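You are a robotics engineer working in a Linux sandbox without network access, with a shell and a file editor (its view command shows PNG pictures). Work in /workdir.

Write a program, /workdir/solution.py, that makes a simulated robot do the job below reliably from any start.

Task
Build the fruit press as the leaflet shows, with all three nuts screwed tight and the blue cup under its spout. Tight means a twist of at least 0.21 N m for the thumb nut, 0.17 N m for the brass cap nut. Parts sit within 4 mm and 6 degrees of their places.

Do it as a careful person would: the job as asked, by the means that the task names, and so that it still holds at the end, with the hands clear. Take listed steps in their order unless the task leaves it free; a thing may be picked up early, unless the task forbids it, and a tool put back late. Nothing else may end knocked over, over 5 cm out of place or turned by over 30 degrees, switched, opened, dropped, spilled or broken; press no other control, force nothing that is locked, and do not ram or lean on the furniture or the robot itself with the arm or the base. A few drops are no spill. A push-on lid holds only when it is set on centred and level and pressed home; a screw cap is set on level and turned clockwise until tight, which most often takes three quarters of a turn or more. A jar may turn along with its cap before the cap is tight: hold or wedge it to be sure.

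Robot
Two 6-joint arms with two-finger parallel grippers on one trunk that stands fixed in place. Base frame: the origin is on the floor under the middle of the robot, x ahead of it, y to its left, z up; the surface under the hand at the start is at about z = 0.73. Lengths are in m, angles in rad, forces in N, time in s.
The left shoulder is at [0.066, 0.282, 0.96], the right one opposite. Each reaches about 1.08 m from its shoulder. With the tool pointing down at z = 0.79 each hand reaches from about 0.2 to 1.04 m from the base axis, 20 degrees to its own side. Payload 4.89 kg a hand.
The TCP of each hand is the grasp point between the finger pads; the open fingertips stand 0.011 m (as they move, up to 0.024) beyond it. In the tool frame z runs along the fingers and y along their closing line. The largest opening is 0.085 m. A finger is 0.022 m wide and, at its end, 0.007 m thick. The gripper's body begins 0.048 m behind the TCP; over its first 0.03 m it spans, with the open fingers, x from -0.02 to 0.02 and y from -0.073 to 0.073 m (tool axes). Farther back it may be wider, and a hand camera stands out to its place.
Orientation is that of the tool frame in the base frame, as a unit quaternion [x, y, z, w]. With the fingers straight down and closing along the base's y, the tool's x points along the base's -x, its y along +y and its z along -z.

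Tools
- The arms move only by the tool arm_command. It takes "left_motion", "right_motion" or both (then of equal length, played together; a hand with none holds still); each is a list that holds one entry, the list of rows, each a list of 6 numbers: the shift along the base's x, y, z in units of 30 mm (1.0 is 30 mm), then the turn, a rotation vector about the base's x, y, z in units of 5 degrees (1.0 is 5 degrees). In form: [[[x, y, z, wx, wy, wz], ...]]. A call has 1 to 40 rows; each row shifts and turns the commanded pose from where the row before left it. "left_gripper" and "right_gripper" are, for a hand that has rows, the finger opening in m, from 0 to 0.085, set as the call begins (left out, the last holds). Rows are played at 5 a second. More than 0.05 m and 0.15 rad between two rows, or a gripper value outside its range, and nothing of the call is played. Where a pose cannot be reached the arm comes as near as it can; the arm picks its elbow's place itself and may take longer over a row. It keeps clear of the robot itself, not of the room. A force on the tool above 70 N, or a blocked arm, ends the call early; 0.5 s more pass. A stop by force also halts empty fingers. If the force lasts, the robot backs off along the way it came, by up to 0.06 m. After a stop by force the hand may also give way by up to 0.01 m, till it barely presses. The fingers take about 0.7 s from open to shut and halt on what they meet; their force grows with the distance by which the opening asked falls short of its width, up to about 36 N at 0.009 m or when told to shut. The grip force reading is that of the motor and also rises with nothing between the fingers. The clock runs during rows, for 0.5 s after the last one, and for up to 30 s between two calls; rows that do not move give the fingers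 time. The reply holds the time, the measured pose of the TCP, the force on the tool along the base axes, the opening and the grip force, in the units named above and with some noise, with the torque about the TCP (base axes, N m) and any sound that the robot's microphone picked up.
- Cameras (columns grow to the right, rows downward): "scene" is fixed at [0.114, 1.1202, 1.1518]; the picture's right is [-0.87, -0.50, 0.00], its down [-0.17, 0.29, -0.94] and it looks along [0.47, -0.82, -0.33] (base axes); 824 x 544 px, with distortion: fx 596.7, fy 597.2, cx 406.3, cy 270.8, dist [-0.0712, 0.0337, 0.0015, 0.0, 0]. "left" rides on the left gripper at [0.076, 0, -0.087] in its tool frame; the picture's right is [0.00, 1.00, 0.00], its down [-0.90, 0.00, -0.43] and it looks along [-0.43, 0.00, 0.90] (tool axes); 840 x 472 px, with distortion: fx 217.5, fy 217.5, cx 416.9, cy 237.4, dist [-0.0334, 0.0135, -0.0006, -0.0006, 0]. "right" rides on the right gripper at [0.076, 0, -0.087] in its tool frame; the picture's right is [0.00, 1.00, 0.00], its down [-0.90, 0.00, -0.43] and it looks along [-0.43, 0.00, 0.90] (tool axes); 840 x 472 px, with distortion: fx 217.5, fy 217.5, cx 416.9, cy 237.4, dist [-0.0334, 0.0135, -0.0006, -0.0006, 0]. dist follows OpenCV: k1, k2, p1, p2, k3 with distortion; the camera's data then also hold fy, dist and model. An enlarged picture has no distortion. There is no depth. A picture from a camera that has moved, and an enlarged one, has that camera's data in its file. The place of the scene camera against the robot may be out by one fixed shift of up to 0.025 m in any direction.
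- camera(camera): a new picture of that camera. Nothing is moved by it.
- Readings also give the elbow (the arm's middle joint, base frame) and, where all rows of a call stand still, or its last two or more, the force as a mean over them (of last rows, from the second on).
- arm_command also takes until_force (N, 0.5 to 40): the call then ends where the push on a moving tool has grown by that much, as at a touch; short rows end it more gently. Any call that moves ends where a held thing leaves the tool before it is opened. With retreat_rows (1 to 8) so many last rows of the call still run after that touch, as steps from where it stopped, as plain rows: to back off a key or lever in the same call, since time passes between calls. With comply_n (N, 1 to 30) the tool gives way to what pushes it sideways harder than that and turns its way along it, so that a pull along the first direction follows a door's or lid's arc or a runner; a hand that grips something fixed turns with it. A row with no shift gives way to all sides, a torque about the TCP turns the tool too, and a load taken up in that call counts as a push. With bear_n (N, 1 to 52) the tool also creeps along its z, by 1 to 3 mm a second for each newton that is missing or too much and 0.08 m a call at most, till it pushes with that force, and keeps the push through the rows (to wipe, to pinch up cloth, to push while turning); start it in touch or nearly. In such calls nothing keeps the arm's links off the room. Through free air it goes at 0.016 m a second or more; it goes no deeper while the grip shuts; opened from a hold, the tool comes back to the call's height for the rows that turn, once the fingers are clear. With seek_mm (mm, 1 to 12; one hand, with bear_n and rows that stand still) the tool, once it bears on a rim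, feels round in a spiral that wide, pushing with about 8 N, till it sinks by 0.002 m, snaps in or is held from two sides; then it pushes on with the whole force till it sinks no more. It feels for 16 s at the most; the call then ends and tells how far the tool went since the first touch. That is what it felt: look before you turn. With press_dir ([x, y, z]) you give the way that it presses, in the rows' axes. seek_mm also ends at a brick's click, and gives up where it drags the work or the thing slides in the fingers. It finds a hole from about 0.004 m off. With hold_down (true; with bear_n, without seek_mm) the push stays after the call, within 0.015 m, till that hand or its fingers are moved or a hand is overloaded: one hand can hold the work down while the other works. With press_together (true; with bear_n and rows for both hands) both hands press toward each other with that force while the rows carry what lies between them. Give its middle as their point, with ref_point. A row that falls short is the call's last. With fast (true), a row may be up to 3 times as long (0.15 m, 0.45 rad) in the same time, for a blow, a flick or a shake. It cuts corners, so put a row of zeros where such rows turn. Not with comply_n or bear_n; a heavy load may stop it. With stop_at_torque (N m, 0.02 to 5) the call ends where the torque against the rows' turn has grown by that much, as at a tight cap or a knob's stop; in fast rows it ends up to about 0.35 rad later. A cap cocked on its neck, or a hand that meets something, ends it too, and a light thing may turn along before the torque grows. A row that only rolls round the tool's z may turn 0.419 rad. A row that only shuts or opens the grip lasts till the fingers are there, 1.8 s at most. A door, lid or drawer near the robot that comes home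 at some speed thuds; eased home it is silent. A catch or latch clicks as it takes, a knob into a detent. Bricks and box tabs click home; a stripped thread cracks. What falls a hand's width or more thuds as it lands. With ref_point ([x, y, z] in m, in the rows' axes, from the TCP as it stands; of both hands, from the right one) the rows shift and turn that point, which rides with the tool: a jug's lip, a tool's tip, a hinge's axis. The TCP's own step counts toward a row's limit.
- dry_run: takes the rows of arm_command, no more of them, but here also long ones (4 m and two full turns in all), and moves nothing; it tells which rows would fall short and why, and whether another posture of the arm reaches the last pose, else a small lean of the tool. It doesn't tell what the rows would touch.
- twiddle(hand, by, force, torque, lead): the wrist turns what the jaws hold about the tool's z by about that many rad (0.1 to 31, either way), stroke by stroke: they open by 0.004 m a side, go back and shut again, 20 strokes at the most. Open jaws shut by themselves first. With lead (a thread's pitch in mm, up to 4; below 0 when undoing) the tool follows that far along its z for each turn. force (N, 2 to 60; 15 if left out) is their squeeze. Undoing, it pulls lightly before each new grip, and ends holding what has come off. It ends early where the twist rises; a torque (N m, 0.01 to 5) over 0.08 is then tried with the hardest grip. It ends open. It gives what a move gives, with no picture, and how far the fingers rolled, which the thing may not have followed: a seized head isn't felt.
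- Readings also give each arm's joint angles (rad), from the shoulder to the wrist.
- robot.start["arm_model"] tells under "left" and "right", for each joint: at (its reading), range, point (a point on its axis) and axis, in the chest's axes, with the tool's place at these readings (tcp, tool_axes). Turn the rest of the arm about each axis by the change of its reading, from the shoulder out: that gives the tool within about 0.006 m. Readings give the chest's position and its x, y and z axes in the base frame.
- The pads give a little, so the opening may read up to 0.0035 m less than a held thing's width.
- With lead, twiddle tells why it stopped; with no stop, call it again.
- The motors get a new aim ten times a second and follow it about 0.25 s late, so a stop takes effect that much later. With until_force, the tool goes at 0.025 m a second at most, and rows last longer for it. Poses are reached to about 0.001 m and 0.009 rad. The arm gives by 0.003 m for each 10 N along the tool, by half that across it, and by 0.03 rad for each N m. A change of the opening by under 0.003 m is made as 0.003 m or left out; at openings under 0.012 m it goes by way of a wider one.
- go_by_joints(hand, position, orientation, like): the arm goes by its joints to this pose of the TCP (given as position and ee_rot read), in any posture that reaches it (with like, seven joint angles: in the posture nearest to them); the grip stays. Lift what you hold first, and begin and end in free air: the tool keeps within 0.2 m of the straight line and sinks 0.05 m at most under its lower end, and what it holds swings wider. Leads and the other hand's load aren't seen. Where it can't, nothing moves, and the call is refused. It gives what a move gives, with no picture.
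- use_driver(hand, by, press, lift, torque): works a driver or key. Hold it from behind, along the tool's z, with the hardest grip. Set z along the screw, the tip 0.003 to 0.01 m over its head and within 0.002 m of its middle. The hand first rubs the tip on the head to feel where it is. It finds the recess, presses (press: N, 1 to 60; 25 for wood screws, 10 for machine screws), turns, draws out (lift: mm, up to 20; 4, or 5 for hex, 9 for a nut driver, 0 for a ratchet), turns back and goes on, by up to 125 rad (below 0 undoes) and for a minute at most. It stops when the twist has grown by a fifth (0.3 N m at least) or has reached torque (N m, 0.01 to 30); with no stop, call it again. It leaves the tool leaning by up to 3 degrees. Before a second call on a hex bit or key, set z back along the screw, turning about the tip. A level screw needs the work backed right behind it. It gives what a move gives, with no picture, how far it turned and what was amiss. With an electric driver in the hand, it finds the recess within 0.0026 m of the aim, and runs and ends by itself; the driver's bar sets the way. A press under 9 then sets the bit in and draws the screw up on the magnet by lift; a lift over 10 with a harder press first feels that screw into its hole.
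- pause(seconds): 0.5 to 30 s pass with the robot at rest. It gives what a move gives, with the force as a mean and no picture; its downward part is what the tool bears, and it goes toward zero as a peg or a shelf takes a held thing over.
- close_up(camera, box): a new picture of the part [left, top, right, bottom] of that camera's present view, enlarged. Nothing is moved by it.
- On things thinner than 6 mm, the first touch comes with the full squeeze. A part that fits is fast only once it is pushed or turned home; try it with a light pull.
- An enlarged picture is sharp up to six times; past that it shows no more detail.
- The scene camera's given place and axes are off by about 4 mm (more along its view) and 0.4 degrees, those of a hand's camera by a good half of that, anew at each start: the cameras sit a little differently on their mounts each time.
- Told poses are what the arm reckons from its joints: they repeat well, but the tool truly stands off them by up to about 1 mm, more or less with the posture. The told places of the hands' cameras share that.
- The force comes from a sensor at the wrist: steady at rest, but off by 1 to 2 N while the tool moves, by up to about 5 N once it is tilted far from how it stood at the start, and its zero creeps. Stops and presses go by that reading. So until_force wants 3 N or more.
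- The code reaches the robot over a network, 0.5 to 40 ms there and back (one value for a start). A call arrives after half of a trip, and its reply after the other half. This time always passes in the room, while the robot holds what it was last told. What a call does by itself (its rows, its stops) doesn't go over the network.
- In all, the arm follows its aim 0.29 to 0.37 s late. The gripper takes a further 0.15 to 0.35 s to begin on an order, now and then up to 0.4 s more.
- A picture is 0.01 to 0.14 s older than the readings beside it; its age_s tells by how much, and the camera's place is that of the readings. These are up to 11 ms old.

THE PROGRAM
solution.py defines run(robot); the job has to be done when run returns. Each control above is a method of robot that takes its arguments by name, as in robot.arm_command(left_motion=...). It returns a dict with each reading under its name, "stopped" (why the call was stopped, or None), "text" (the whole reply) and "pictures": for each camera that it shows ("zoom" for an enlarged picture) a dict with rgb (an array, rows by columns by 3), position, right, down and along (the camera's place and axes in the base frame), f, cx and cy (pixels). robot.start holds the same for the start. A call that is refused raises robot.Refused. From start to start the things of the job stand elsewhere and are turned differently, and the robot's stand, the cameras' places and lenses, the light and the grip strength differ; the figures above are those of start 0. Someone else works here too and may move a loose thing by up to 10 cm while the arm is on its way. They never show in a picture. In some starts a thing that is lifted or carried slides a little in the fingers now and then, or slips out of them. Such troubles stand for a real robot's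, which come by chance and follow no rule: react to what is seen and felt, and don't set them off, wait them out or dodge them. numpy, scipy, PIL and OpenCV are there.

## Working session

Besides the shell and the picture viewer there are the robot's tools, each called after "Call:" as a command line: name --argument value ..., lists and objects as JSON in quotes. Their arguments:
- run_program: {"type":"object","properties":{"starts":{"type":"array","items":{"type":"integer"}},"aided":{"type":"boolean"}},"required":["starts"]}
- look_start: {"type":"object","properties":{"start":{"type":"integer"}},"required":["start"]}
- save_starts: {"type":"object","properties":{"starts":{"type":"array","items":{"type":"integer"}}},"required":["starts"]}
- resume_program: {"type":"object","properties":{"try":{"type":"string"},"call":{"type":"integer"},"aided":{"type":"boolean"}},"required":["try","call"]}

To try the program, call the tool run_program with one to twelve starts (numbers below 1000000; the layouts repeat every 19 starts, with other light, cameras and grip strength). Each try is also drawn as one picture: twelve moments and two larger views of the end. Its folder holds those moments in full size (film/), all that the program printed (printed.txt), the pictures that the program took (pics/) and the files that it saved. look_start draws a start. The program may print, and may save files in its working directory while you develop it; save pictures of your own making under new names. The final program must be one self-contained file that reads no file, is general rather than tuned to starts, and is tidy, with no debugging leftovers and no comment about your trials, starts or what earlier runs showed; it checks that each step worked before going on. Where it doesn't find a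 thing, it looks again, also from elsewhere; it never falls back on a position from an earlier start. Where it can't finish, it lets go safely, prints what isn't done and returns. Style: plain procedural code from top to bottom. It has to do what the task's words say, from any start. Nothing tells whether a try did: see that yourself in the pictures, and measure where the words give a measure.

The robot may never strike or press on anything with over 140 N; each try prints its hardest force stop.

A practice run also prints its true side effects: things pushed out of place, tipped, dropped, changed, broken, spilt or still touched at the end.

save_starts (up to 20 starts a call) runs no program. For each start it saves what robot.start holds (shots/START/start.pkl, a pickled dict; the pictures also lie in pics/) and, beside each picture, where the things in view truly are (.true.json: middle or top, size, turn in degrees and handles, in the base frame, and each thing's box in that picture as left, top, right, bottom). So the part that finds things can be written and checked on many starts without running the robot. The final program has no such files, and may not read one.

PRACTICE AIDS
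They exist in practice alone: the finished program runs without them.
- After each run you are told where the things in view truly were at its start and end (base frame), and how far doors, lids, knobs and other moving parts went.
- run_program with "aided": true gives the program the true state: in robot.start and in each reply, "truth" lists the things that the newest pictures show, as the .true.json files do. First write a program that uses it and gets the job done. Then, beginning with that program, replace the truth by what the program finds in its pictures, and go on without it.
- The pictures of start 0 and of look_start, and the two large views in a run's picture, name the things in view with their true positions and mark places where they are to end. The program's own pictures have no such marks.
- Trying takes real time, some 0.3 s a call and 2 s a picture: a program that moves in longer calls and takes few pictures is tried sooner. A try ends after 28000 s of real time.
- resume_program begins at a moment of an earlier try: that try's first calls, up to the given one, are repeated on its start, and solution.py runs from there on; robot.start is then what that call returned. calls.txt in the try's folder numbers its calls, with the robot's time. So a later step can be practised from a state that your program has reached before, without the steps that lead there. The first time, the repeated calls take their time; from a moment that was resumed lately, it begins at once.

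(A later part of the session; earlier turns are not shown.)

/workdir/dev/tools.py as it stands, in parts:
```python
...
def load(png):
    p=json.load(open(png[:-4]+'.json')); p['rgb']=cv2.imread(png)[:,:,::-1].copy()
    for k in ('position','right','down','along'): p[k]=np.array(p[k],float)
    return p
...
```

```bash
cd /workdir; cat > /tmp/lean.py <<'EOF'
import re,pickle,glob,numpy as np
slots = (90, 54, 126, 18, 162, 198, 342, 234, 306, 270)
for d in sorted(glob.glob('runs/044_*'))+['runs/053_start83']:
    try: S=pickle.load(open(d+'/state13.pkl','rb'))
    except Exception as e: continue
    F=S['WORLD']['floor']; yaw=np.arctan2(F[1,0],F[0,0])
    txt=open(d+'/log.txt').read(); out=[]
    for k,a in enumerate(slots):
        seg=txt.split('STEP %d '%(k+3))[1].split('STEP %d '%(k+4))[0]
        m=re.findall(r'measured stave \d \[(.*?)\]',seg)[-1]
        v=np.array(m.replace('|','').split(),float); r=np.array([np.cos(yaw+np.radians(a)),np.sin(yaw+np.radians(a))])
        lean=np.array([v[4],-v[3]]); t=np.array([-r[1],r[0]])
        out.append('%4.1f/%4.1f/%4.1f'%(v[:2]@r,lean@r,lean@t))
    print(d[5:],' '.join(out))
EOF
python /tmp/lean.py; awk '/STEP 13/{f=1} /STEP 14/{f=0} f' runs/053_start83/log.txt | cut -c1-200
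```

```text
044_start57 -0.0/ 0.1/-0.0  1.0/ 0.4/ 0.1  0.9/-0.1/-0.2  0.6/ 0.6/ 0.1  1.1/-0.1/-0.2 -0.2/-0.3/ 0.1  0.5/-0.2/ 0.3  0.9/ 0.0/ 0.0  1.6/-0.1/-0.1  1.1/-0.1/-0.1
044_start59  0.1/-0.1/ 0.0  0.4/-0.2/-0.2  1.0/ 0.0/ 0.0  0.5/-0.6/ 0.3  0.6/ 0.1/-0.4  0.9/ 0.1/-0.2 -0.5/ 0.1/ 0.2  0.8/-0.3/-0.6  0.6/ 0.1/-0.0  1.1/-0.1/-0.3
044_start60  0.3/ 0.1/ 0.0  0.2/ 0.1/-0.1  0.7/-0.1/-0.4  0.5/ 0.6/-0.0  0.6/-0.1/-0.2  0.4/-0.1/ 0.1  1.4/-0.8/-0.5  0.5/-0.4/ 0.1  1.5/-0.6/-0.4  1.1/-0.2/-0.1
044_start62  0.1/-0.1/-0.0  0.4/ 0.2/ 0.1  0.8/-0.6/ 0.0 -0.0/ 0.1/ 0.1  0.7/-0.1/ 0.1  0.2/-0.4/-0.1 -0.2/ 0.2/-0.0  0.7/-0.1/-0.1  1.2/ 0.1/-0.1  1.2/-0.2/-0.3
044_start63  0.8/-0.2/-0.2  0.3/-0.4/-0.1  0.3/-0.2/-0.1  0.8/ 0.0/ 0.0  0.6/-0.2/-0.1  0.3/-0.3/-0.0 -0.3/ 0.5/ 0.2  0.3/-0.1/ 0.0 -0.0/ 0.1/ 0.0  1.0/-0.3/-0.5
044_start65  1.1/-0.2/ 0.2  0.2/-0.0/ 0.1  1.3/-0.1/-0.3  0.7/-0.0/ 0.1  0.8/-0.1/-0.3 -0.3/-0.2/ 0.1  0.5/-0.7/-0.6 -0.2/-0.1/-0.1  1.9/-0.7/-0.5  1.8/-0.3/-0.2
044_start66 -0.4/ 0.2/ 0.0  0.3/ 0.2/-0.1  0.8/-0.0/-0.3  0.9/ 0.2/ 0.1  0.4/-0.0/-0.1  0.6/ 0.0/ 0.0  0.2/-0.2/ 0.3  1.2/-0.1/-0.0  0.8/-0.2/-0.1  0.6/-0.2/ 0.0
044_start68  1.4/ 0.0/-0.1  1.9/-0.3/-0.2  1.4/ 0.4/-0.0 -0.0/ 0.0/ 0.3  0.5/-0.1/ 0.0  1.1/ 0.5/-0.4  1.1/-0.6/ 0.2  1.0/-0.1/-0.0  0.3/ 0.1/ 0.1  0.8/-0.2/-0.3
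044_start69  0.4/-0.1/ 0.0  0.7/-0.1/ 0.0  0.7/-0.2/ 0.1  0.6/-0.2/ 0.2  0.9/-0.2/-0.1  1.0/ 0.1/ 0.1 -0.1/ 0.1/ 0.0  0.8/-0.1/-0.1  0.7/ 0.1/-0.1  0.2/-0.1/-0.2
044_start71  1.1/-0.2/-0.1  0.5/-0.2/-0.2  1.1/-0.3/-0.1  1.3/-0.3/ 0.2  1.4/-0.9/-1.1  0.5/-0.2/-0.4 -0.5/-0.2/ 0.0  0.7/-0.3/-0.6  0.4/ 0.2/-0.1  1.5/-0.1/-0.4
044_start77  1.0/-0.2/-0.0  0.1/ 0.0/ 0.0  0.6/-0.2/ 0.1 -0.2/ 0.1/-0.0  0.8/-0.4/ 0.2  0.3/ 0.1/ 0.1 -0.1/ 0.1/-0.1  0.9/-0.1/-0.1  0.7/ 0.2/-0.1  1.3/-0.1/-0.4
053_start83  0.9/-0.1/-0.0  0.9/-0.1/-0.0  1.1/-0.3/-0.2  0.8/ 0.6/-0.1  0.7/-0.5/-0.2 -0.0/-0.1/ 0.1  0.0/-0.0/ 0.2  0.5/-0.1/ 0.1  1.1/-0.3/-0.3  1.3/-0.1/-0.0
STEP 13 after call 412 real 2775
== hoop left call 412 rolls 0.18 -0.03
    #413 973s arm l n=11  [0.5107, 0.3936, 0.8509] F [0.7, -0.6, 0.3] w 0.0216 0.0 
    #414 974s arm l n=2 {'left_gripper': 0.026} [0.5107, 0.3936, 0.8509] F [0.5, -0.2, 0.1] w 0.0255 0.0 
    #416 976s arm l n=7  [0.5292, 0.326, 0.8004] F [0.8, 0.1, 0.3] w 0.0255 0.1 
  measured hoop [-0.3 0.3 -0.1 | -0.1 -0.0 -0.0] 0.65 z 4.9
  levelled [-0.3 0.4 -0.1 | 0.0 0.0 -0.0] 0.65
    #418 978s arm l n=2  [0.5295, 0.3259, 0.7842] F [0.8, 0.0, 0.4] w 0.0255 0.1 
    #419 980s arm l n=6 {'until_force': 4} [0.5289, 0.3264, 0.7685] F [0.7, -0.4, 0.2] w 0.0255 0.0 
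  at grip [0.0 0.2 -0.3 | -0.2 0.9 -0.1]
    #420 981s arm l n=2 {'left_gripper': 0.0} [0.5289, 0.3264, 0.7685] F [-0.1, -1.0, 2.2] w 0.0168 37.1 
    #421 983s arm l n=5  [0.5285, 0.3264, 0.7985] F [0.3, 0.0, -1.8] w 0.0168 36.8 
    #422 987s arm l n=17  [0.5389, 0.0995, 0.9567] F [0.5, -0.3, -1.3] w 0.0168 36.7 
  hold [0.6 0.3 0.4 | -0.2 -0.8 -0.0] 0.78 0.78 0.78
  support stand [-0.3 0.5 0.0 | 0.0 0.0 -0.1] 0.63
    #426 990s arm l n=2  [0.5378, 0.099, 0.9429] F [0.8, 0.0, -0.9] w 0.0168 36.4 
    #427 991s arm l n=2  [0.538, 0.0992, 0.9353] F [1.1, 0.0, -1.0] w 0.0168 37.0 
    #428 992s arm l n=11 {'until_force': 4} [0.5385, 0.0995, 0.9249] F [0.9, -0.4, -0.3] w 0.0168 36.8 stopped in row 6 (left hand): TOUCH
  down [0.3 0.1 10.6 | 0.5 0.5 -0.1]
    #429 994s arm l n=2 {'left_gripper': 0.026} [0.5385, 0.0996, 0.9249] F [0.6, 0.3, -0.1] w 0.0263 0.6 
    #430 996s arm l n=5  [0.5382, 0.0996, 0.9579] F [0.9, -0.5, -0.6] w 0.0263 0.0 
    #432 998s arm l n=7  [0.5645, 0.1647, 1.0071] F [0.6, -0.6, -0.3] w 0.0263 0.0 
  measured hoop [-3.4 4.1 3.7 | -3.1 -2.5 0.0] 0.8 z 154.68
  misfit hoop 1.76
    #434 1000s arm l n=2 {'left_gripper': 0.0} [0.5645, 0.1647, 1.007] F [0.7, -0.6, -0.3] w 0.0 27.2 
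    #435 1003s arm l n=9  [0.5839, 0.1146, 0.9658] F [0.7, -0.2, 0.2] w 0.0 27.3 
    #436 1005s arm l n=10 {'until_force': 6} [0.5841, 0.1145, 0.9361] F [0.7, 0.4, 0.4] w 0.0 27.2 
    #437 1011s arm l n=23 {'until_force': 30} [0.5898, 0.1077, 0.9243] F [-0.6, -1.1, 27.9] w 0.0 26.5 
  pressed 30 [1.0 -1.7 13.0 | 0.5 -0.1 -0.2] [-0.6, -1.1, 27.9]
    #438 1013s arm l n=7  [0.5885, 0.1088, 0.9569] F [0.6, -0.1, -0.8] w 0.0 27.2 
    #440 1015s arm l n=7  [0.643, 0.1531, 1.0071] F [0.4, -0.2, -0.3] w 0.0 27.5 
  measured hoop [-1.6 2.7 0.4 | -0.4 0.1 -0.0] 0.68 z 151.42
  levelled [-1.6 2.7 0.5 | 0.0 0.0 0.0] 0.67
  misfit hoop 0.8
    #442 1018s arm l n=7  [0.5695, 0.1299, 0.9501] F [0.6, 0.0, 0.2] w 0.0 27.2 
    #443 1020s arm l n=10 {'until_force': 6} [0.5694, 0.1301, 0.9195] F [0.8, -0.3, 0.1] w 0.0 27.4 
    #444 1024s arm l n=13 {'until_force': 8} [0.577, 0.1183, 0.9195] F [0.6, 1.2, -0.1] w 0.0 26.9 
  pressed 8 [0.5 -0.0 -0.3 | 1.0 0.4 -0.2] [0.6, 1.2, -0.1]
    #445 1026s arm l n=7  [0.5769, 0.1185, 0.9649] F [0.7, 0.3, -0.5] w 0.0 27.1 
    #447 1028s arm l n=7  [0.6363, 0.1547, 1.0146] F [0.3, -0.1, -0.1] w 0.0 27.7 
  measured hoop [0.0 -0.2 0.6 | -0.5 -0.2 -0.0] 0.81 z 151.56
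  levelled [0.0 -0.2 0.7 | 0.0 0.0 0.0] 0.79
  misfit hoop 0.18
```

```bash
cd /workdir; ls runs | tail -45 | tr '\n' ' '; ls dev; for d in 045_start63 046_start63 049_start63; do echo == $d; awk '/STEP 13/{f=1} /STEP 14/{f=0} f' runs/$d/log.txt | tail -n +14 | cut -c1-190 | head -42; done
```

```text
044_start63 044_start65 044_start66 044_start68 044_start69 044_start71 044_start73 044_start77 045_start63 046_start63 047_start63 048_start63 049_start63 050_start71 051_start71 052_start69 053_start80 053_start82 053_start83 053_start86 053_start88 053_start89 053_start90 053_start91 053_start92 053_start93 054_start82 055_start82 056_start91 057_start82 058_start82 059_start100 059_start114 060_start101 060_start102 060_start103 060_start104 060_start105 060_start106 060_start107 060_start108 060_start109 060_start110 060_start111 060_start112 D17.pkl
F2.pkl
L17.pkl
S17.pkl
base0.py
build.py
cfg.json
clean.py
draw.py
ds.py
ed.py
eng.py
fit2.py
fit3.py
fit4.py
fitL.py
fitR.py
hooks.py
lg.sh
mem.txt
mont.py
names.py
p_drag.py
p_fing.py
p_floor.py
p_h0.py
p_h1.py
p_h2.py
p_h3.py
p_h4.py
p_hoop.py
p_hoop2.py
p_hoop3.py
p_hoop4.py
p_id.py
p_small.py
shapefit.py
slips.py
solution_clean_v7.py
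src_v1
src_v2
src_v3
src_v4
src_v5
src_v6_before
src_v7
t_a.py
t_arm.py
t_b.py
t_cal.py
t_chroma.py
t_close.py
t_close2.py
t_close3.py
t_col.py
t_cup.py
t_drop.py
t_fall.py
t_fing.py
t_hold.py
t_id.py
t_id2.py
t_id3.py
t_id4.py
t_id5.py
t_idv.py
t_lean.py
t_map.py
t_nov.py
t_ov.py
t_plan.py
t_reach.py
t_search.py
t_sim.py
t_surv.py
t_tray.py
t_tray2.py
t_tray3.py
t_tray4.py
t_why.py
tools.py
x_drop.py
x_gather.py
x_grip.py
x_reach.py
x_rec.py
x_shapes.py
x_slip.py
x_steps.py
== 045_start63
  at grip [0.1 -0.1 0.6 | -0.3 0.7 -0.3]
    #322 543s arm l n=2 {'left_gripper': 0.0} [0.5515, 0.4783, 0.7687] F [0.3, 0.4, 1.1] w 0.0168 42.6 
    #323 544s arm l n=5  [0.551, 0.4781, 0.7997] F [0.6, 0.8, -0.6] w 0.0168 42.8 
    #324 549s arm l n=21  [0.6597, 0.2319, 0.956] F [0.8, -0.1, 0.4] w 0.0168 43.3 
  hold [-0.6 0.1 -0.0 | -0.6 -0.7 -0.0] 0.73 0.74 0.74
    #326 551s arm l n=2  [0.6601, 0.2306, 0.9394] F [0.5, 0.4, -0.1] w 0.0168 43.3 
    #327 552s arm l n=4  [0.6604, 0.2307, 0.9325] F [0.3, 0.5, 0.2] w 0.0168 42.5 
grip side [43.9  30.39]
    #328 553s arm l n=4  [0.6607, 0.2307, 0.9284] F [0.9, 0.4, 0.0] w 0.0168 43.1 
    #329 554s pau r n=0 {'seconds': 0.6} [0.3997, -0.6603, 1.14] F [-0.1, 0.3, 0.3] w 0.0605 0.0 
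    #330 557s arm l n=16 {'until_force': 3} [0.66, 0.2308, 0.9245] F [0.5, 0.5, -0.2] w 0.0168 43.1 stopped in row 11 (left hand): TOUCH
    #331 558s pau r n=0 {'seconds': 0.6} [0.3997, -0.6603, 1.14] F [-0.4, 0.2, 0.3] w 0.0605 0.0 
probe 0 0 [-0.6 0.3 10.5 | 0.4 0.9 -0.2] True [ 0.2   0.2   0.7  -0.06  0.04  0.01] at [-21. -63.]
    #332 560s arm l n=3  [0.6601, 0.2308, 0.9281] F [-0.1, 0.5, -0.5] w 0.0168 42.4 
    #333 561s arm l n=2  [0.66, 0.2308, 0.9281] F [0.0, 0.5, -0.4] w 0.0168 43.2 
    #334 562s pau r n=0 {'seconds': 0.6} [0.3997, -0.6603, 1.14] F [-0.2, 0.4, 0.3] w 0.0605 0.1 
    #335 564s arm l n=16 {'until_force': 3} [0.6601, 0.2309, 0.9242] F [0.4, 0.4, 1.0] w 0.0168 43.1 stopped in row 9 (left hand): TOUCH
    #336 565s pau r n=0 {'seconds': 0.6} [0.3997, -0.6603, 1.14] F [0.0, 0.3, 0.4] w 0.0605 0.0 
probe 0.8 0 [-0.5 0.4 10.3 | 0.4 0.9 -0.2] True [ 0.4   0.1   2.   -0.06  0.06 -0.02] at [ 8. -1.]
    #337 566s arm l n=4  [0.6608, 0.2309, 0.9286] F [0.5, 0.5, -1.0] w 0.0168 43.0 
    #338 568s arm l n=2  [0.6595, 0.2305, 0.9283] F [1.5, 1.1, -0.5] w 0.0168 42.8 
    #339 569s pau r n=0 {'seconds': 0.6} [0.3997, -0.6602, 1.14] F [-0.2, 0.6, 0.2] w 0.0605 0.1 
    #340 571s arm l n=16 {'until_force': 3} [0.6595, 0.2309, 0.9242] F [0.8, 1.0, 1.2] w 0.0168 42.8 stopped in row 9 (left hand): TOUCH
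    #341 572s pau r n=0 {'seconds': 0.6} [0.3997, -0.6603, 1.1401] F [0.1, 0.5, 0.3] w 0.0605 0.1 
probe -0.8 0 [-1.1 0.4 10.3 | 0.4 0.9 -0.2] True [-0.7   0.1   1.7  -0.15 -0.01  0.02] at [ 61. -59.]
    #342 574s arm l n=4  [0.6597, 0.2308, 0.9284] F [0.5, 0.4, -0.9] w 0.0168 43.2 
    #343 575s arm l n=2  [0.6597, 0.2308, 0.9283] F [0.5, 0.4, -0.6] w 0.0168 42.7 
    #344 576s pau r n=0 {'seconds': 0.6} [0.3997, -0.6603, 1.14] F [-0.1, 0.3, 0.4] w 0.0605 0.1 
    #345 578s arm l n=16 {'until_force': 3} [0.66, 0.2317, 0.9241] F [0.1, 0.5, 1.2] w 0.0168 43.2 stopped in row 9 (left hand): TOUCH
    #346 579s pau r n=0 {'seconds': 0.6} [0.3996, -0.6603, 1.14] F [-0.2, 0.6, 0.5] w 0.0605 0.1 
probe 0 0.8 [-0.6 1.2 10.2 | 0.4 0.9 -0.2] True [-0.7   0.    1.7  -0.04 -0.11  0.  ] at [120.   8.]
    #347 581s arm l n=4  [0.6597, 0.2317, 0.9284] F [0.2, 0.5, -0.9] w 0.0168 42.6 
    #348 582s arm l n=2  [0.6601, 0.2302, 0.9285] F [0.6, 1.3, -0.8] w 0.0168 42.8 
    #349 583s pau r n=0 {'seconds': 0.6} [0.3997, -0.6603, 1.14] F [0.0, 0.4, 0.4] w 0.0605 0.2 
    #350 585s arm l n=16 {'until_force': 3} [0.6599, 0.2305, 0.9241] F [0.3, 0.8, 1.2] w 0.0168 42.7 stopped in row 9 (left hand): TOUCH
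    #351 586s pau r n=0 {'seconds': 0.6} [0.3997, -0.6603, 1.14] F [0.1, 0.4, 0.3] w 0.0605 0.0 
probe 0 -0.8 [-0.7 -0.0 10.2 | 0.4 0.9 -0.2] True [-0.2  -0.2   1.7   0.03  0.01 -0.02] at [41. 51.]
    #352 588s arm l n=4  [0.6602, 0.2306, 0.9282] F [0.0, 0.5, -0.8] w 0.0168 43.4 
    #353 589s arm l n=2  [0.6608, 0.2312, 0.9283] F [-1.1, 0.6, -0.3] w 0.0168 42.7 
    #354 590s pau r n=0 {'seconds': 0.6} [0.3997, -0.6603, 1.1401] F [-0.1, 0.5, 0.4] w 0.0605 0.1 
    #355 592s arm l n=16 {'until_force': 3} [0.661, 0.2313, 0.924] F [-0.1, 0.9, 1.8] w 0.0168 43.1 stopped in row 10 (left hand): TOUCH
    #356 593s pau r n=0 {'seconds': 0.6} [0.3996, -0.6603, 1.14] F [-0.1, 0.3, 0.4] w 0.0605 0.0 
== 046_start63
    #319 537s arm l n=3  [0.663, 0.2341, 0.936] F [0.2, 0.5, -0.4] w 0.0168 42.1 
    #320 538s arm l n=4  [0.6632, 0.2341, 0.9282] F [0.7, 0.2, 0.1] w 0.0168 42.9 
    #321 546s arm l n=34 {'until_force': 5} [0.6594, 0.2312, 0.9239] F [-0.7, -1.9, 0.3] w 0.0172 42.3 
wobble False [1.5 2.0 6.2 | 2.4 -2.1 -0.4]
    #322 547s arm l n=4 {'until_force': 5} [0.659, 0.2311, 0.9222] F [1.8, 0.9, 0.5] w 0.0172 43.5 
level False [-0.5 0.9 7.4 | 0.9 0.7 -0.3]
    #323 548s arm l n=10 {'until_force': 3} [0.6594, 0.2319, 0.9215] F [0.5, 0.6, 1.7] w 0.0172 42.8 stopped in row 4 (left hand): TOUCH
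lower True [-0.1 1.3 7.1 | 0.3 0.7 -0.2]
    #324 550s arm l n=2 {'left_gripper': 0.026} [0.6592, 0.2308, 0.9215] F [1.1, 0.2, 1.2] w 0.0261 0.0 
    #325 552s arm l n=5  [0.6587, 0.231, 0.9533] F [0.6, 0.2, 0.7] w 0.0261 0.0 
    #327 554s arm l n=7  [0.7158, 0.2721, 1.0027] F [-0.2, 0.1, 1.2] w 0.0261 0.1 
result [-5.8 6.2 4.1 | -3.8 -0.5 0.0] 0.67 misfit 2.47
== 049_start63
  support stand [-0.4 -0.3 0.0 | 0.0 0.0 0.0] 0.66
    #321 537s arm l n=2  [0.6583, 0.2307, 0.9442] F [0.6, 0.0, 0.9] w 0.0168 42.9 
    #322 538s arm l n=2  [0.6588, 0.2315, 0.9352] F [0.4, 0.4, 0.2] w 0.0168 42.6 
    #323 540s arm l n=11 {'until_force': 4} [0.6592, 0.2319, 0.9254] F [1.1, 1.4, 0.1] w 0.0168 42.3 stopped in row 6 (left hand): TOUCH
  down [0.6 0.7 10.8 | 0.9 0.5 -0.3]
    #324 542s arm l n=2 {'left_gripper': 0.026} [0.659, 0.2318, 0.9253] F [0.1, 0.4, 1.4] w 0.0261 0.0 
    #325 543s arm l n=5  [0.6589, 0.232, 0.9577] F [0.0, 0.8, 0.0] w 0.0261 0.0 
    #327 545s arm l n=7  [0.7154, 0.2727, 1.0067] F [0.0, 0.0, 0.8] w 0.0261 0.0 
result [2.3 5.3 2.2 | -1.2 1.5 0.0] 0.69 misfit 1.6
press at -139.83 [2.8 5.7 4.0 | 0.0 0.0 0.0]
    #329 547s arm l n=2 {'left_gripper': 0.0} [0.7154, 0.2727, 1.0067] F [0.0, -0.1, 0.9] w 0.0 32.5 
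    #330 550s arm l n=9  [0.5777, 0.1727, 0.9538] F [0.8, 0.5, 1.5] w 0.0 32.1 
    #331 552s arm l n=7  [0.5778, 0.173, 0.932] F [0.5, 0.3, 1.2] w 0.0 32.1 
    #332 553s pau r n=0 {'seconds': 0.6} [0.3996, -0.6603, 1.1402] F [-0.5, 0.2, 0.3] w 0.0605 0.0 
    #333 554s arm l n=4  [0.5777, 0.1727, 0.9293] F [0.4, 0.4, 1.5] w 0.0 32.7 
push 0.0 [2.6 5.4 4.4 | 0.4 0.9 -0.2] [-0.2 -0.1  0.3]
    #334 556s arm l n=3  [0.5772, 0.171, 0.9283] F [0.9, 0.2, 3.0] w 0.0 32.4 
push 0.25 [2.1 3.7 3.4 | 0.4 0.9 -0.2] [ 0.3 -0.3  1.8]
    #335 557s arm l n=3  [0.577, 0.1701, 0.9281] F [1.0, 0.3, 3.8] w 0.0 33.0 
push 0.5 [1.9 2.8 3.2 | 0.6 1.0 -0.2] [ 0.4 -0.2  2.6]
    #336 558s arm l n=3  [0.5763, 0.1682, 0.9276] F [1.3, 1.0, 5.3] w 0.0 32.7 
push 0.75 [1.2 0.9 2.7 | 0.5 0.9 -0.2] [0.7 0.5 4.1]
    #337 559s arm l n=3  [0.5754, 0.1671, 0.9274] F [1.8, 0.7, 7.7] w 0.0 33.0 
push 1.0 [0.3 -0.2 2.5 | 0.6 0.7 -0.2] [1.2 0.2 6.5]
    #338 560s arm l n=3  [0.5754, 0.1671, 0.9274] F [1.8, 0.5, 7.8] w 0.0 33.1 
push 1.1 [0.3 -0.2 2.5 | 0.6 0.7 -0.2] [1.2 0.  6.6]
    #339 562s arm l n=3  [0.5754, 0.1665, 0.9272] F [1.5, 0.2, 10.6] w 0.0 33.3 
push 1.2 [0.3 -0.8 2.3 | 0.6 0.6 -0.3] [ 0.9 -0.3  9.4]
    #340 563s arm l n=3  [0.5753, 0.1662, 0.9271] F [1.6, 0.0, 12.2] w 0.0 32.6 
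push 1.3 [0.2 -1.1 2.2 | 0.6 0.6 -0.3] [ 1.  -0.5 11. ]
    #341 565s arm l n=8  [0.5746, 0.167, 0.9516] F [0.4, 0.5, 0.7] w 0.0 32.1 
    #343 567s arm l n=7  [0.6278, 0.212, 1.0019] F [0.0, 0.3, 1.2] w 0.0 32.6 
result [2.0 3.5 1.9 | -1.2 1.8 0.0] 0.72 misfit 1.19
press at -149.83 [2.6 3.9 3.8 | 0.0 0.0 0.0]
    #345 572s arm l n=16  [0.5732, 0.1788, 0.9542] F [0.4, 0.4, 1.6] w 0.0 32.1 
    #346 574s arm l n=7  [0.5731, 0.1785, 0.9324] F [0.3, 0.4, 1.6] w 0.0 32.4 
    #347 575s pau r n=0 {'seconds': 0.6} [0.3996, -0.6603, 1.1402] F [0.1, 0.2, 0.1] w 0.0605 0.1 
    #348 576s arm l n=4  [0.5722, 0.1791, 0.9287] F [0.3, 0.6, 1.2] w 0.0 32.5 
push 0.0 [2.3 4.4 3.8 | -0.4 0.7 -0.4] [ 0.2  0.4 -0.5]
    #349 578s arm l n=3  [0.5721, 0.1781, 0.9285] F [0.7, 0.9, 3.3] w 0.0 32.4 
push 0.25 [2.2 3.4 3.6 | -0.5 0.8 -0.5] [0.6 0.7 1.6]
    #350 579s arm l n=3  [0.5717, 0.1768, 0.9279] F [0.9, 0.2, 5.3] w 0.0 31.8 
```

```bash
cd /workdir; cat dev/p_hoop3.py dev/p_hoop4.py | cut -c1-220; for d in 045_start63 047_start63 048_start63; do echo == $d; grep -v '^    #' runs/$d/log.txt | cut -c1-150 | head -50; done; cat dev/mem.txt | head -30 | cut -c1-400
```

```text
st = leaflet_steps()[13]
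places = [st[2] @ t for t in turns(10)]; goals = [WORLD['floor'] @ p for p in places]
todo = [(0, 0, 0), (24, 0, 0), (0, 0, 0), (-24, 0, 0), (24, 1, 0), (-24, -1, 0), (12, 0, 1), (-12, 0, -1), (0, 0, 0)]
for _try in range(4):
  try:
    tidy_up()
    hand, name, source, grip, k = choose(['hoop'], goals, 0.017)
    pick(hand, name, source, grip); rise(hand, 0.03, 0.008)
    while todo:
        sweep, dx, dy = todo[0]
        carry(hand, shifted(WORLD['floor'] @ places[k] @ at(degrees=-sweep / 2), dz=0.042)); sight_support(hand, 'floor', places[k])
        T = shifted(WORLD['floor'] @ places[k], dx / 1000, dy / 1000); hold = HELD[hand][1]
        glide(hand, T @ at(z=24, degrees=-sweep / 2) @ inv(hold)); glide(hand, T @ at(z=15, degrees=-sweep / 2) @ inv(hold), 0.004)
        poses = [AIM[hand]] + [T @ at(z=15 - 8 * s, degrees=sweep * (s - 0.5)) @ inv(hold) for s in np.linspace(0, 1, 17)[1:]]
        rows = sum((rows_between(a, b, 0.01) for a, b in zip(poses, poses[1:])), [])
        s = play(hand, rows + [STILL] * 2, until_force=5)
        note('sweep', sweep, dx, dy, 'h', (tool(hand) @ hold - T)[2, 3] * 1000, bool(s), READINGS['left_wrist_force'])
        if not s:
            glide(hand, shifted(AIM[hand], dz=-0.012), 0.002, until_force=5)
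            note('   then h', (tool(hand) @ hold - T)[2, 3] * 1000)
        rise(hand, 0.022, 0.004)
        todo.pop(0)
    break
  except Setback as e:
    note('SETBACK', e)
st = leaflet_steps()[13]
places = [st[2] @ t for t in turns(10)]; goals = [WORLD['floor'] @ p for p in places]
todo = list(range(-48, 49, 4)) + [180, 90, -90]
for _try in range(5):
  try:
    tidy_up()
    hand, name, source, grip, k = choose(['hoop'], goals, 0.017)
    pick(hand, name, source, grip); rise(hand, 0.03, 0.008)
    note('source yaw', np.degrees(yaw_of(source)))
    stud = apply(WORLD['stand'], np.array([POST_X, 0, STUD_TOP]) / 1000)
    yaw = yaw_of(goals[k])
    def pose(r, h, b=0): return frame(stud, yaw) @ at(r * np.sin(np.radians(b)), -r * np.cos(np.radians(b)), h)
    carry(hand, pose(50, 12))
    glide(hand, pose(50, -8) @ inv(HELD[hand][1]), 0.004)
    while todo:
        b = todo[0]; hold = HELD[hand][1]
        glide(hand, pose(50, -8, b) @ inv(hold), 0.006)
        s = glide(hand, pose(59, -8, b) @ inv(hold), 0.0005, until_force=3)
        P = apply(inv(tool(hand) @ hold), stud) * 1000
        note('probe', b, 'r', norm(P[:2]), 'bearing', np.degrees(np.arctan2(-P[0], P[1])), bool(s), READINGS['left_wrist_force'])
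        todo.pop(0)
    glide(hand, pose(45, -8, -90) @ inv(hold), 0.004); rise(hand, 0.02)
    measure_hold(hand)
    break
  except Setback as e:
    note('SETBACK', e)
== 045_start63

STEP 13 after call 307 real 342
ring before -178:49.4,0.8(0.6) -143:49.5,1.4(0.6) -107:50.1,0.8(0.6) -72:50.7,0.4(0.7) -36:50.6,0.4(0.7) -1:50.0,0.5(0.6) 35:49.4,0.3(0.7) 71:49.0,0.5
  measured hoop [0.1 0.2 0.3 | 0.3 -0.1 -0.0] 0.56 z 5.29
  levelled [0.1 0.2 0.1 | 0.0 0.0 0.0] 0.54
  at grip [0.1 -0.1 0.6 | -0.3 0.7 -0.3]
  hold [-0.6 0.1 -0.0 | -0.6 -0.7 -0.0] 0.73 0.74 0.74
grip side [43.9  30.39]
probe 0 0 [-0.6 0.3 10.5 | 0.4 0.9 -0.2] True [ 0.2   0.2   0.7  -0.06  0.04  0.01] at [-21. -63.]
probe 0.8 0 [-0.5 0.4 10.3 | 0.4 0.9 -0.2] True [ 0.4   0.1   2.   -0.06  0.06 -0.02] at [ 8. -1.]
probe -0.8 0 [-1.1 0.4 10.3 | 0.4 0.9 -0.2] True [-0.7   0.1   1.7  -0.15 -0.01  0.02] at [ 61. -59.]
probe 0 0.8 [-0.6 1.2 10.2 | 0.4 0.9 -0.2] True [-0.7   0.    1.7  -0.04 -0.11  0.  ] at [120.   8.]
probe 0 -0.8 [-0.7 -0.0 10.2 | 0.4 0.9 -0.2] True [-0.2  -0.2   1.7   0.03  0.01 -0.02] at [41. 51.]
probe 1.6 0 [0.5 0.8 9.9 | 0.4 0.7 -0.3] True [ 1.3   0.5   2.1  -0.13 -0.01  0.06] at [ 32. -38.]
probe -1.6 0 [-1.8 0.3 11.6 | 0.3 0.4 -0.3] True [-0.4  -0.1   1.7   0.01 -0.04  0.01] at [72. 38.]
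probe 0 1.6 [-0.1 1.8 11.4 | 0.3 0.6 -0.3] True [ 0.4   0.    1.6  -0.02  0.07  0.  ] at [-7. 19.]
probe 0 -1.6 [-0.6 -1.0 8.3 | 0.5 0.7 -0.3] True [-0.1   0.7   1.8   0.   -0.03  0.03] at [62. 18.]
probe 0 0 [-0.3 0.1 8.4 | 0.5 0.7 -0.3] True [ 0.1   0.6   1.6  -0.08 -0.03  0.02] at [ 61. -30.]
  hold [0.0 -0.1 0.7 | -0.8 0.2 0.0] 0.71 0.71 0.71
  hold [3.9 -0.7 5.4 | -4.5 -14.5 0.7] 0.15 0.24 0.36
  down [0.9 0.3 29.8 | -0.8 -0.4 -0.1]
ring after -179:50.4,1.4(0.6) -144:50.4,1.7(0.6) -109:51.3,1.6(0.6) -74:50.5,0.7(0.6) -45:47.4,-2.2(0.2) -2:49.6,1.1(0.6) 35:48.3,0.8(0.6) 71:48.2,1.1
== 047_start63

STEP 12 after call 287 real 307
  measured stave 0 [0.9 0.8 0.3 | 0.4 -0.1 0.1] 0.74 z 5.32
  levelled [0.7 0.3 0.4 | 0.0 0.0 0.1] 0.73
  measured hoop [0.1 0.3 0.1 | 0.3 -0.1 0.0] 0.56 z 5.07
  levelled [0.1 0.2 -0.0 | 0.0 0.0 0.0] 0.54
  at grip [0.1 -0.2 0.4 | 0.3 0.7 -0.5]
  hold [-0.8 0.6 0.2 | -0.7 -0.3 -0.0] 0.63 0.63 0.63
probe 47 r 47.16 z 15.54 False [-0.03  0.5   0.3 ]
probe stave [-0.0 -0.1 0.0 | -0.1 0.4 -0.0] 0.62
probe 48.3 r 48.52 z 15.24 False [ 0.11 -0.19 -0.2 ]
probe stave [-0.2 -0.1 -0.0 | -0.3 0.6 -0.1] 0.56
probe 49.6 r 49.76 z 15.04 False [-0.81  0.15  0.1 ]
probe stave [-0.4 -0.2 -0.0 | -0.3 0.6 -0.1] 0.59
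probe 50.3 r 50.42 z 15.14 False [-0.11  0.19  0.2 ]
probe stave [-0.7 0.5 -0.3 | -1.0 0.4 -0.0] 0.55
probe 51 r 51.09 z 15.24 False [-0.5   0.07 -0.3 ]
probe stave [0.3 -1.1 0.6 | 0.6 1.1 -1.6] 0.5
probe 52 r 52.49 z 15.04 False [-0.19 -0.21 -0.2 ]
probe stave [-0.3 -0.4 0.1 | 0.1 0.2 -0.3] 0.42
== 048_start63

STEP 12 after call 287 real 0
  measured stave 0 [0.9 0.7 0.5 | 0.4 -0.1 0.1] 0.74 z 5.52
  levelled [0.8 0.3 0.5 | 0.0 0.0 0.1] 0.73
  measured hoop [0.1 0.1 0.0 | 0.3 -0.2 -0.0] 0.57 z 5.04
  levelled [0.0 0.1 -0.0 | 0.0 0.0 0.0] 0.56
  at grip [0.4 -0.4 0.6 | -0.1 0.6 -0.3]
  hold [-0.8 0.2 0.5 | -0.6 -0.5 -0.0] 0.64 0.64 0.64
probe 0.0 r 50.85 z 12.56 False
probe 1.5 r 50.83 z 12.73 False
probe 3.0 r 50.95 z 13.0 False
probe 4.5 r 51.16 z 13.62 False
probe 6.0 r 50.74 z 13.37 False
probe 7.5 r 50.82 z 13.4 False
probe 9.0 r 51.28 z 13.43 False
probe 10.5 r 51.19 z 13.28 False
probe 12.0 r 51.19 z 13.48 False
probe 13.5 r 50.93 z 13.58 False
probe 15.0 r 50.65 z 12.76 False
probe 16.5 r 51.09 z 13.69 False
probe 18.0 r 51.32 z 12.96 False
probe 19.5 r 51.33 z 13.23 False
  hold [0.2 0.2 0.3 | -0.0 0.1 0.0] 0.73 0.73 0.73
  support floor [0.7 0.3 0.0 | 0.0 0.0 0.2] 0.5
probe basket [0.2 0.1 10.5 | 0.5 0.4 -0.0] True
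result [-1.3 6.3 6.7 | -4.3 -0.7 0.0] 0.72 misfit 2.46
14:21:42 Mem: 3984 242 3839 13 54 3742 1 0.00 0.00 0.00 2/127 4865
14:22:12 Mem: 3984 242 3839 13 54 3742 1 0.00 0.00 0.00 1/127 4874
14:22:42 Mem: 3984 695 3227 13 281 3288 9 0.40 0.08 0.03 6/147 4917
14:23:12 Mem: 3984 680 3235 13 288 3303 11 0.68 0.20 0.07 2/152 4933
14:23:42 Mem: 3984 932 2966 13 306 3052 17 1.06 0.35 0.12 1/167 4967
14:24:12 Mem: 3984 1045 2827 13 333 2939 17 1.01 0.40 0.15 10/166 4975
14:24:42 Mem: 3984 1097 2773 13 335 2887 17 2.41 0.81 0.29 9/166 4982
14:25:12 Mem: 3984 1145 2688 13 372 2839 17 3.30 1.18 0.43 4/166 4989
14:25:42 Mem: 3984 1075 2730 13 401 2909 17 2.54 1.19 0.46 3/168 4998
14:26:12 Mem: 3984 1073 2720 13 413 2911 17 1.73 1.12 0.46 2/169 5006
14:26:42 Mem: 3984 1027 2741 13 440 2957 17 1.26 1.06 0.46 3/170 5014
14:27:12 Mem: 3984 1069 2681 13 457 2915 17 1.08 1.03 0.47 2/170 5021
14:27:42 Mem: 3984 1097 2634 13 477 2887 17 0.94 0.99 0.47 2/170 5028
14:28:12 Mem: 3984 1090 2635 13 483 2894 17 1.08 1.03 0.50 1/170 5035
14:28:42 Mem: 3984 1002 2702 13 505 2982 15 0.99 1.01 0.51 3/162 5042
14:29:12 Mem: 3984 831 2853 13 525 3153 13 1.06 1.02 0.53 2/160 5073
14:29:42 Mem: 3984 767 2925 13 517 3217 11 0.78 0.96 0.53 3/155 5092
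14:30:12 Mem: 3984 801 2888 13 520 3183 11 0.61 0.90 0.52 2/155 5099
14:30:42 Mem: 3984 768 2905 13 536 3216 11 0.58 0.86 0.52 3/154 5106
14:31:12 Mem: 3984 779 2922 13 509 3205 11 0.84 0.89 0.54 3/154 5114
14:31:42 Mem: 3984 777 2925 13 508 3207 11 1.32 1.00 0.59 3/153 5121
14:32:12 Mem: 3984 772 2922 13 515 3212 11 1.19 1.00 0.60 2/154 5129
14:32:42 Mem: 3984 809 2870 13 531 3175 11 1.06 0.98 0.61 3/154 5136
14:33:12 Mem: 3984 863 2827 13 520 3121 11 0.85 0.94 0.61 5/154 5143
14:33:42 Mem: 3984 760 2918 13 532 3223 11 1.03 0.96 0.63 1/155 5151
14:34:12 Mem: 3984 788 2877 13 546 3195 11 1.11 0.98 0.65 2/155 5158
14:34:42 Mem: 3984 797 2852 13 562 3187 11 1.09 1.00 0.66 3/155 5165
14:35:12 Mem: 3984 791 2863 13 556 3192 11 0.85 0.95 0.66 2/155 5172
14:35:43 Mem: 3984 813 2832 13 567 3171 11 1.08 1.00 0.68 2/155 5179
14:36:13 Mem: 3984 695 2933 13 583 3288 10 0.96 0.98 0.69 2/150 5186
```

```bash
cd /workdir; for d in $(grep -lE "^(probe|sweep)" runs/0[0-4]*/log.txt); do echo == $d; grep -E "^(probe|sweep|   then)" $d | cut -c1-110 | head -40; done | head -150; cat dev/p_h2.py dev/p_h3.py | cut -c1-200 | head -70
```

```text
== runs/030_start20/log.txt
sweep 0 0 0 h 11.89 True [0.7, 1.0, -0.3]
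sweep 24 0 0 h 10.79 True [0.8, 1.1, -0.8]
sweep 0 0 0 h 11.26 True [0.4, 1.0, -0.1]
sweep -24 0 0 h 8.13 False [1.0, 0.9, 2.6]
   then h 7.53
sweep 24 1 0 h 10.84 True [0.3, 0.1, -1.0]
sweep -24 -1 0 h 7.19 False [1.0, 1.2, 2.7]
   then h 6.15
sweep 12 0 1 h 17.11 True [-0.5, -0.2, 2.9]
sweep -12 0 -1 h 7.52 False [0.1, 0.1, 3.6]
   then h 3.63
sweep 0 0 0 h 14.76 True [0.2, -0.5, 1.5]
== runs/031_start20/log.txt
probe 48.5 stud in hoop [ 0.37 48.72 16.22] True [0.5, 0.6, -0.1]
probe 50 stud in hoop [ 0.69 50.08 16.02] True [0.2, 0.8, -0.1]
probe 51 stud in hoop [-0.17 51.14 16.21] True [0.7, 1.0, -0.2]
probe 52 stud in hoop [-0.16 51.86 16.01] True [0.3, 0.6, -0.4]
probe 53 stud in hoop [ 0.09 53.14 16.01] True [0.9, 1.0, -0.4]
probe 54 stud in hoop [-0.26 53.5  15.91] True [0.2, 0.3, 0.1]
probe 55 stud in hoop [-2.00e-02  5.46e+01  3.80e+00] True [2.6, 1.1, -0.3]
probe 56 stud in hoop [-0.09 56.09  2.39] True [1.8, 2.1, -0.2]
probe 57 stud in hoop [ 0.1  56.84  1.5 ] True [0.6, 0.6, -1.1]
probe 58 stud in hoop [ 0.14 57.78  0.6 ] True [1.0, 1.5, 0.0]
probe 59 stud in hoop [ 4.000e-02  5.906e+01 -1.000e-02] True [0.4, 0.8, -0.5]
probe 60 stud in hoop [-0.12 59.89 -0.11] True [0.2, 1.2, -0.3]
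probe 62 stud in hoop [ 0.14 62.61  0.19] True [0.9, 1.3, -0.3]
== runs/032_start20/log.txt
probe -48 r 54.45 bearing -48.19 True [0.1, 0.9, -1.9]
probe -44 r 54.26 bearing -44.35 True [1.3, 0.8, -1.8]
probe -40 r 54.24 bearing -40.72 True [0.7, 0.5, -1.8]
probe -36 r 54.52 bearing -36.31 True [1.5, 1.0, -2.0]
probe -32 r 54.46 bearing -32.26 True [1.4, 0.9, -1.8]
probe -28 r 54.02 bearing -27.99 True [1.1, 0.9, -2.3]
probe -24 r 53.94 bearing -23.91 True [1.1, 1.1, -1.9]
probe -20 r 54.1 bearing -20.48 True [1.7, 0.9, -1.9]
probe -16 r 54.54 bearing -15.68 True [0.8, 1.2, -1.4]
probe -12 r 54.02 bearing -11.66 True [1.6, 0.9, -1.7]
probe -8 r 53.64 bearing -7.62 True [1.3, 0.9, -1.6]
probe -4 r 53.7 bearing -3.66 True [0.6, 1.4, -1.9]
probe 0 r 54.32 bearing 0.19 True [1.2, 1.2, -1.8]
probe 4 r 54.02 bearing 4.07 True [1.1, 0.9, -1.7]
probe 8 r 53.54 bearing 7.96 True [0.6, 1.2, -1.5]
probe 12 r 53.46 bearing 11.9 True [0.6, 1.0, -1.5]
probe 16 r 53.61 bearing 17.2 True [0.9, 1.4, -1.1]
probe 20 r 54.28 bearing 20.29 True [0.8, 2.1, -1.6]
probe 24 r 53.76 bearing 24.68 True [0.6, 1.8, -1.2]
probe 28 r 53.25 bearing 28.92 True [0.6, 1.4, -1.6]
probe 32 r 53.63 bearing 32.8 True [1.0, 1.8, -2.1]
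probe 36 r 53.61 bearing 36.01 True [0.9, 2.0, -1.5]
probe 40 r 53.95 bearing 40.39 True [0.3, 1.5, -1.2]
probe 44 r 53.48 bearing 44.12 True [0.5, 2.1, -1.5]
probe 48 r 53.2 bearing 47.56 True [0.5, 2.3, -1.7]
probe 180 r 53.97 bearing 179.22 True [-0.6, 0.7, -2.1]
probe 90 r 53.88 bearing 90.67 True [0.0, 1.6, -1.8]
probe -90 r 54.15 bearing -90.35 True [0.7, 0.8, -1.8]
== runs/045_start63/log.txt
probe 0 0 [-0.6 0.3 10.5 | 0.4 0.9 -0.2] True [ 0.2   0.2   0.7  -0.06  0.04  0.01] at [-21. -63.]
probe 0.8 0 [-0.5 0.4 10.3 | 0.4 0.9 -0.2] True [ 0.4   0.1   2.   -0.06  0.06 -0.02] at [ 8. -1.]
probe -0.8 0 [-1.1 0.4 10.3 | 0.4 0.9 -0.2] True [-0.7   0.1   1.7  -0.15 -0.01  0.02] at [ 61. -59.]
probe 0 0.8 [-0.6 1.2 10.2 | 0.4 0.9 -0.2] True [-0.7   0.    1.7  -0.04 -0.11  0.  ] at [120.   8.]
probe 0 -0.8 [-0.7 -0.0 10.2 | 0.4 0.9 -0.2] True [-0.2  -0.2   1.7   0.03  0.01 -0.02] at [41. 51.]
probe 1.6 0 [0.5 0.8 9.9 | 0.4 0.7 -0.3] True [ 1.3   0.5   2.1  -0.13 -0.01  0.06] at [ 32. -38.]
probe -1.6 0 [-1.8 0.3 11.6 | 0.3 0.4 -0.3] True [-0.4  -0.1   1.7   0.01 -0.04  0.01] at [72. 38.]
probe 0 1.6 [-0.1 1.8 11.4 | 0.3 0.6 -0.3] True [ 0.4   0.    1.6  -0.02  0.07  0.  ] at [-7. 19.]
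probe 0 -1.6 [-0.6 -1.0 8.3 | 0.5 0.7 -0.3] True [-0.1   0.7   1.8   0.   -0.03  0.03] at [62. 18.]
probe 0 0 [-0.3 0.1 8.4 | 0.5 0.7 -0.3] True [ 0.1   0.6   1.6  -0.08 -0.03  0.02] at [ 61. -30.]
== runs/047_start63/log.txt
probe 47 r 47.16 z 15.54 False [-0.03  0.5   0.3 ]
probe stave [-0.0 -0.1 0.0 | -0.1 0.4 -0.0] 0.62
probe 48.3 r 48.52 z 15.24 False [ 0.11 -0.19 -0.2 ]
probe stave [-0.2 -0.1 -0.0 | -0.3 0.6 -0.1] 0.56
probe 49.6 r 49.76 z 15.04 False [-0.81  0.15  0.1 ]
probe stave [-0.4 -0.2 -0.0 | -0.3 0.6 -0.1] 0.59
probe 50.3 r 50.42 z 15.14 False [-0.11  0.19  0.2 ]
probe stave [-0.7 0.5 -0.3 | -1.0 0.4 -0.0] 0.55
probe 51 r 51.09 z 15.24 False [-0.5   0.07 -0.3 ]
probe stave [0.3 -1.1 0.6 | 0.6 1.1 -1.6] 0.5
probe 52 r 52.49 z 15.04 False [-0.19 -0.21 -0.2 ]
probe stave [-0.3 -0.4 0.1 | 0.1 0.2 -0.3] 0.42
== runs/048_start63/log.txt
probe 0.0 r 50.85 z 12.56 False
probe 1.5 r 50.83 z 12.73 False
probe 3.0 r 50.95 z 13.0 False
probe 4.5 r 51.16 z 13.62 False
probe 6.0 r 50.74 z 13.37 False
probe 7.5 r 50.82 z 13.4 False
probe 9.0 r 51.28 z 13.43 False
probe 10.5 r 51.19 z 13.28 False
probe 12.0 r 51.19 z 13.48 False
probe 13.5 r 50.93 z 13.58 False
probe 15.0 r 50.65 z 12.76 False
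probe 16.5 r 51.09 z 13.69 False
probe 18.0 r 51.32 z 12.96 False
probe 19.5 r 51.33 z 13.23 False
probe basket [0.2 0.1 10.5 | 0.5 0.4 -0.0] True
exec(open('/workdir/dev/p_h0.py').read())
hand, G = take_hoop()
carry(hand, shifted(G, dz=0.042)); hold = HELD[hand][1]
s = wobble(hand, G); note('wobble', bool(s), _mm(G, tool(hand) @ hold))
s = glide(hand, shifted(G @ inv(hold), dz=0.007), 0.002, until_force=5); note('level', bool(s), _mm(G, tool(hand) @ hold))
s = glide(hand, shifted(G @ inv(hold), dz=0.0), 0.001, until_force=3); note('lower', bool(s), _mm(G, tool(hand) @ hold))
let_go(hand); report(hand, G)
exec(open('/workdir/dev/p_h0.py').read())
sn = [n for n in WORLD if kind_of(n) == 'stave' and n not in BUILT][0]
S = WORLD[sn]; STATE.update(roll=0, leftward=2)
hand = 'left'; travel(hand, pointing_down(hand, S[:3, 3] + (0.03, 0, 0.16)), 0.026)
S = measure(hand, sn, S, viewpoints(hand, sn, AIM[hand])[::-1])
def hoop_at(r, z, flip=0, b=0): return S @ at(degrees=flip) @ at(0, -r, 88 - z, b)
best = None
for flip in (0, 180):
    for b in (40, -40):
        w = plan(hand, 'hoop', WORLD['hoop'], [hoop_at(49.6, 0, flip, b)], 0.017)
        if w and (best is None or w[0] < best[0][0]): best = (w, flip, b)
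w, flip, b = best; pick(hand, 'hoop', w[1], w[2]); rise(hand, 0.03, 0.008)
carry(hand, hoop_at(49.6, -22, flip, b)); hold = HELD[hand][1]
def stave_now():
    v = [look_at(hand, sn, S)]; oth = scenery(sn) + [(model_of('hoop'), tool(hand) @ hold)]
    T, q = refit(v, model_of(sn), S, FREE, oth); keep('st', v, [(model_of(sn), T)], oth); return T, q

out = []
for db in np.arange(0, 19.6, 1.5):
    r = 50.8; bb = b + np.sign(b) * db
    glide(hand, hoop_at(r, -4, flip, bb) @ inv(hold), 0.004)
    s = glide(hand, hoop_at(r, 13, flip, bb) @ inv(hold), 0.0015, until_force=3)
    P = apply(inv(tool(hand) @ hold), apply(S, (0, 0, 0.088))) * 1000
    note('probe', db, 'r', norm(P[:2]), 'z', P[2], bool(s))
    glide(hand, hoop_at(r, -8, flip, bb) @ inv(hold), 0.003)
    if s:
        T, q = stave_now(); note('probe stave', _mm(S, T), q)
        if T[2, 3] > S[2, 3] + 0.003: break
rise(hand, 0.02)
st = leaflet_steps()[13]; goals = [WORLD['floor'] @ at(z=HOOP_SEAT) @ t for t in turns(10)]
G = goals[ranked(hand, 'hoop', goals, inv(hold), 0.04)[0][1]]
carry(hand, shifted(G, dz=0.042)); sight_support(hand, 'floor', inv(WORLD['floor']) @ G); G[:2, 3] = WORLD['floor'][:2, 3]
hold = HELD[hand][1]
glide(hand, shifted(G @ inv(hold), dz=0.025)); glide(hand, shifted(G @ inv(hold), dz=0.018), 0.003)
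s = glide(hand, shifted(G @ inv(hold), dz=0.003), 0.001, until_force=3)
note('probe basket', _mm(G, tool(hand) @ hold), bool(s))
let_go(hand); report(hand, G)
```

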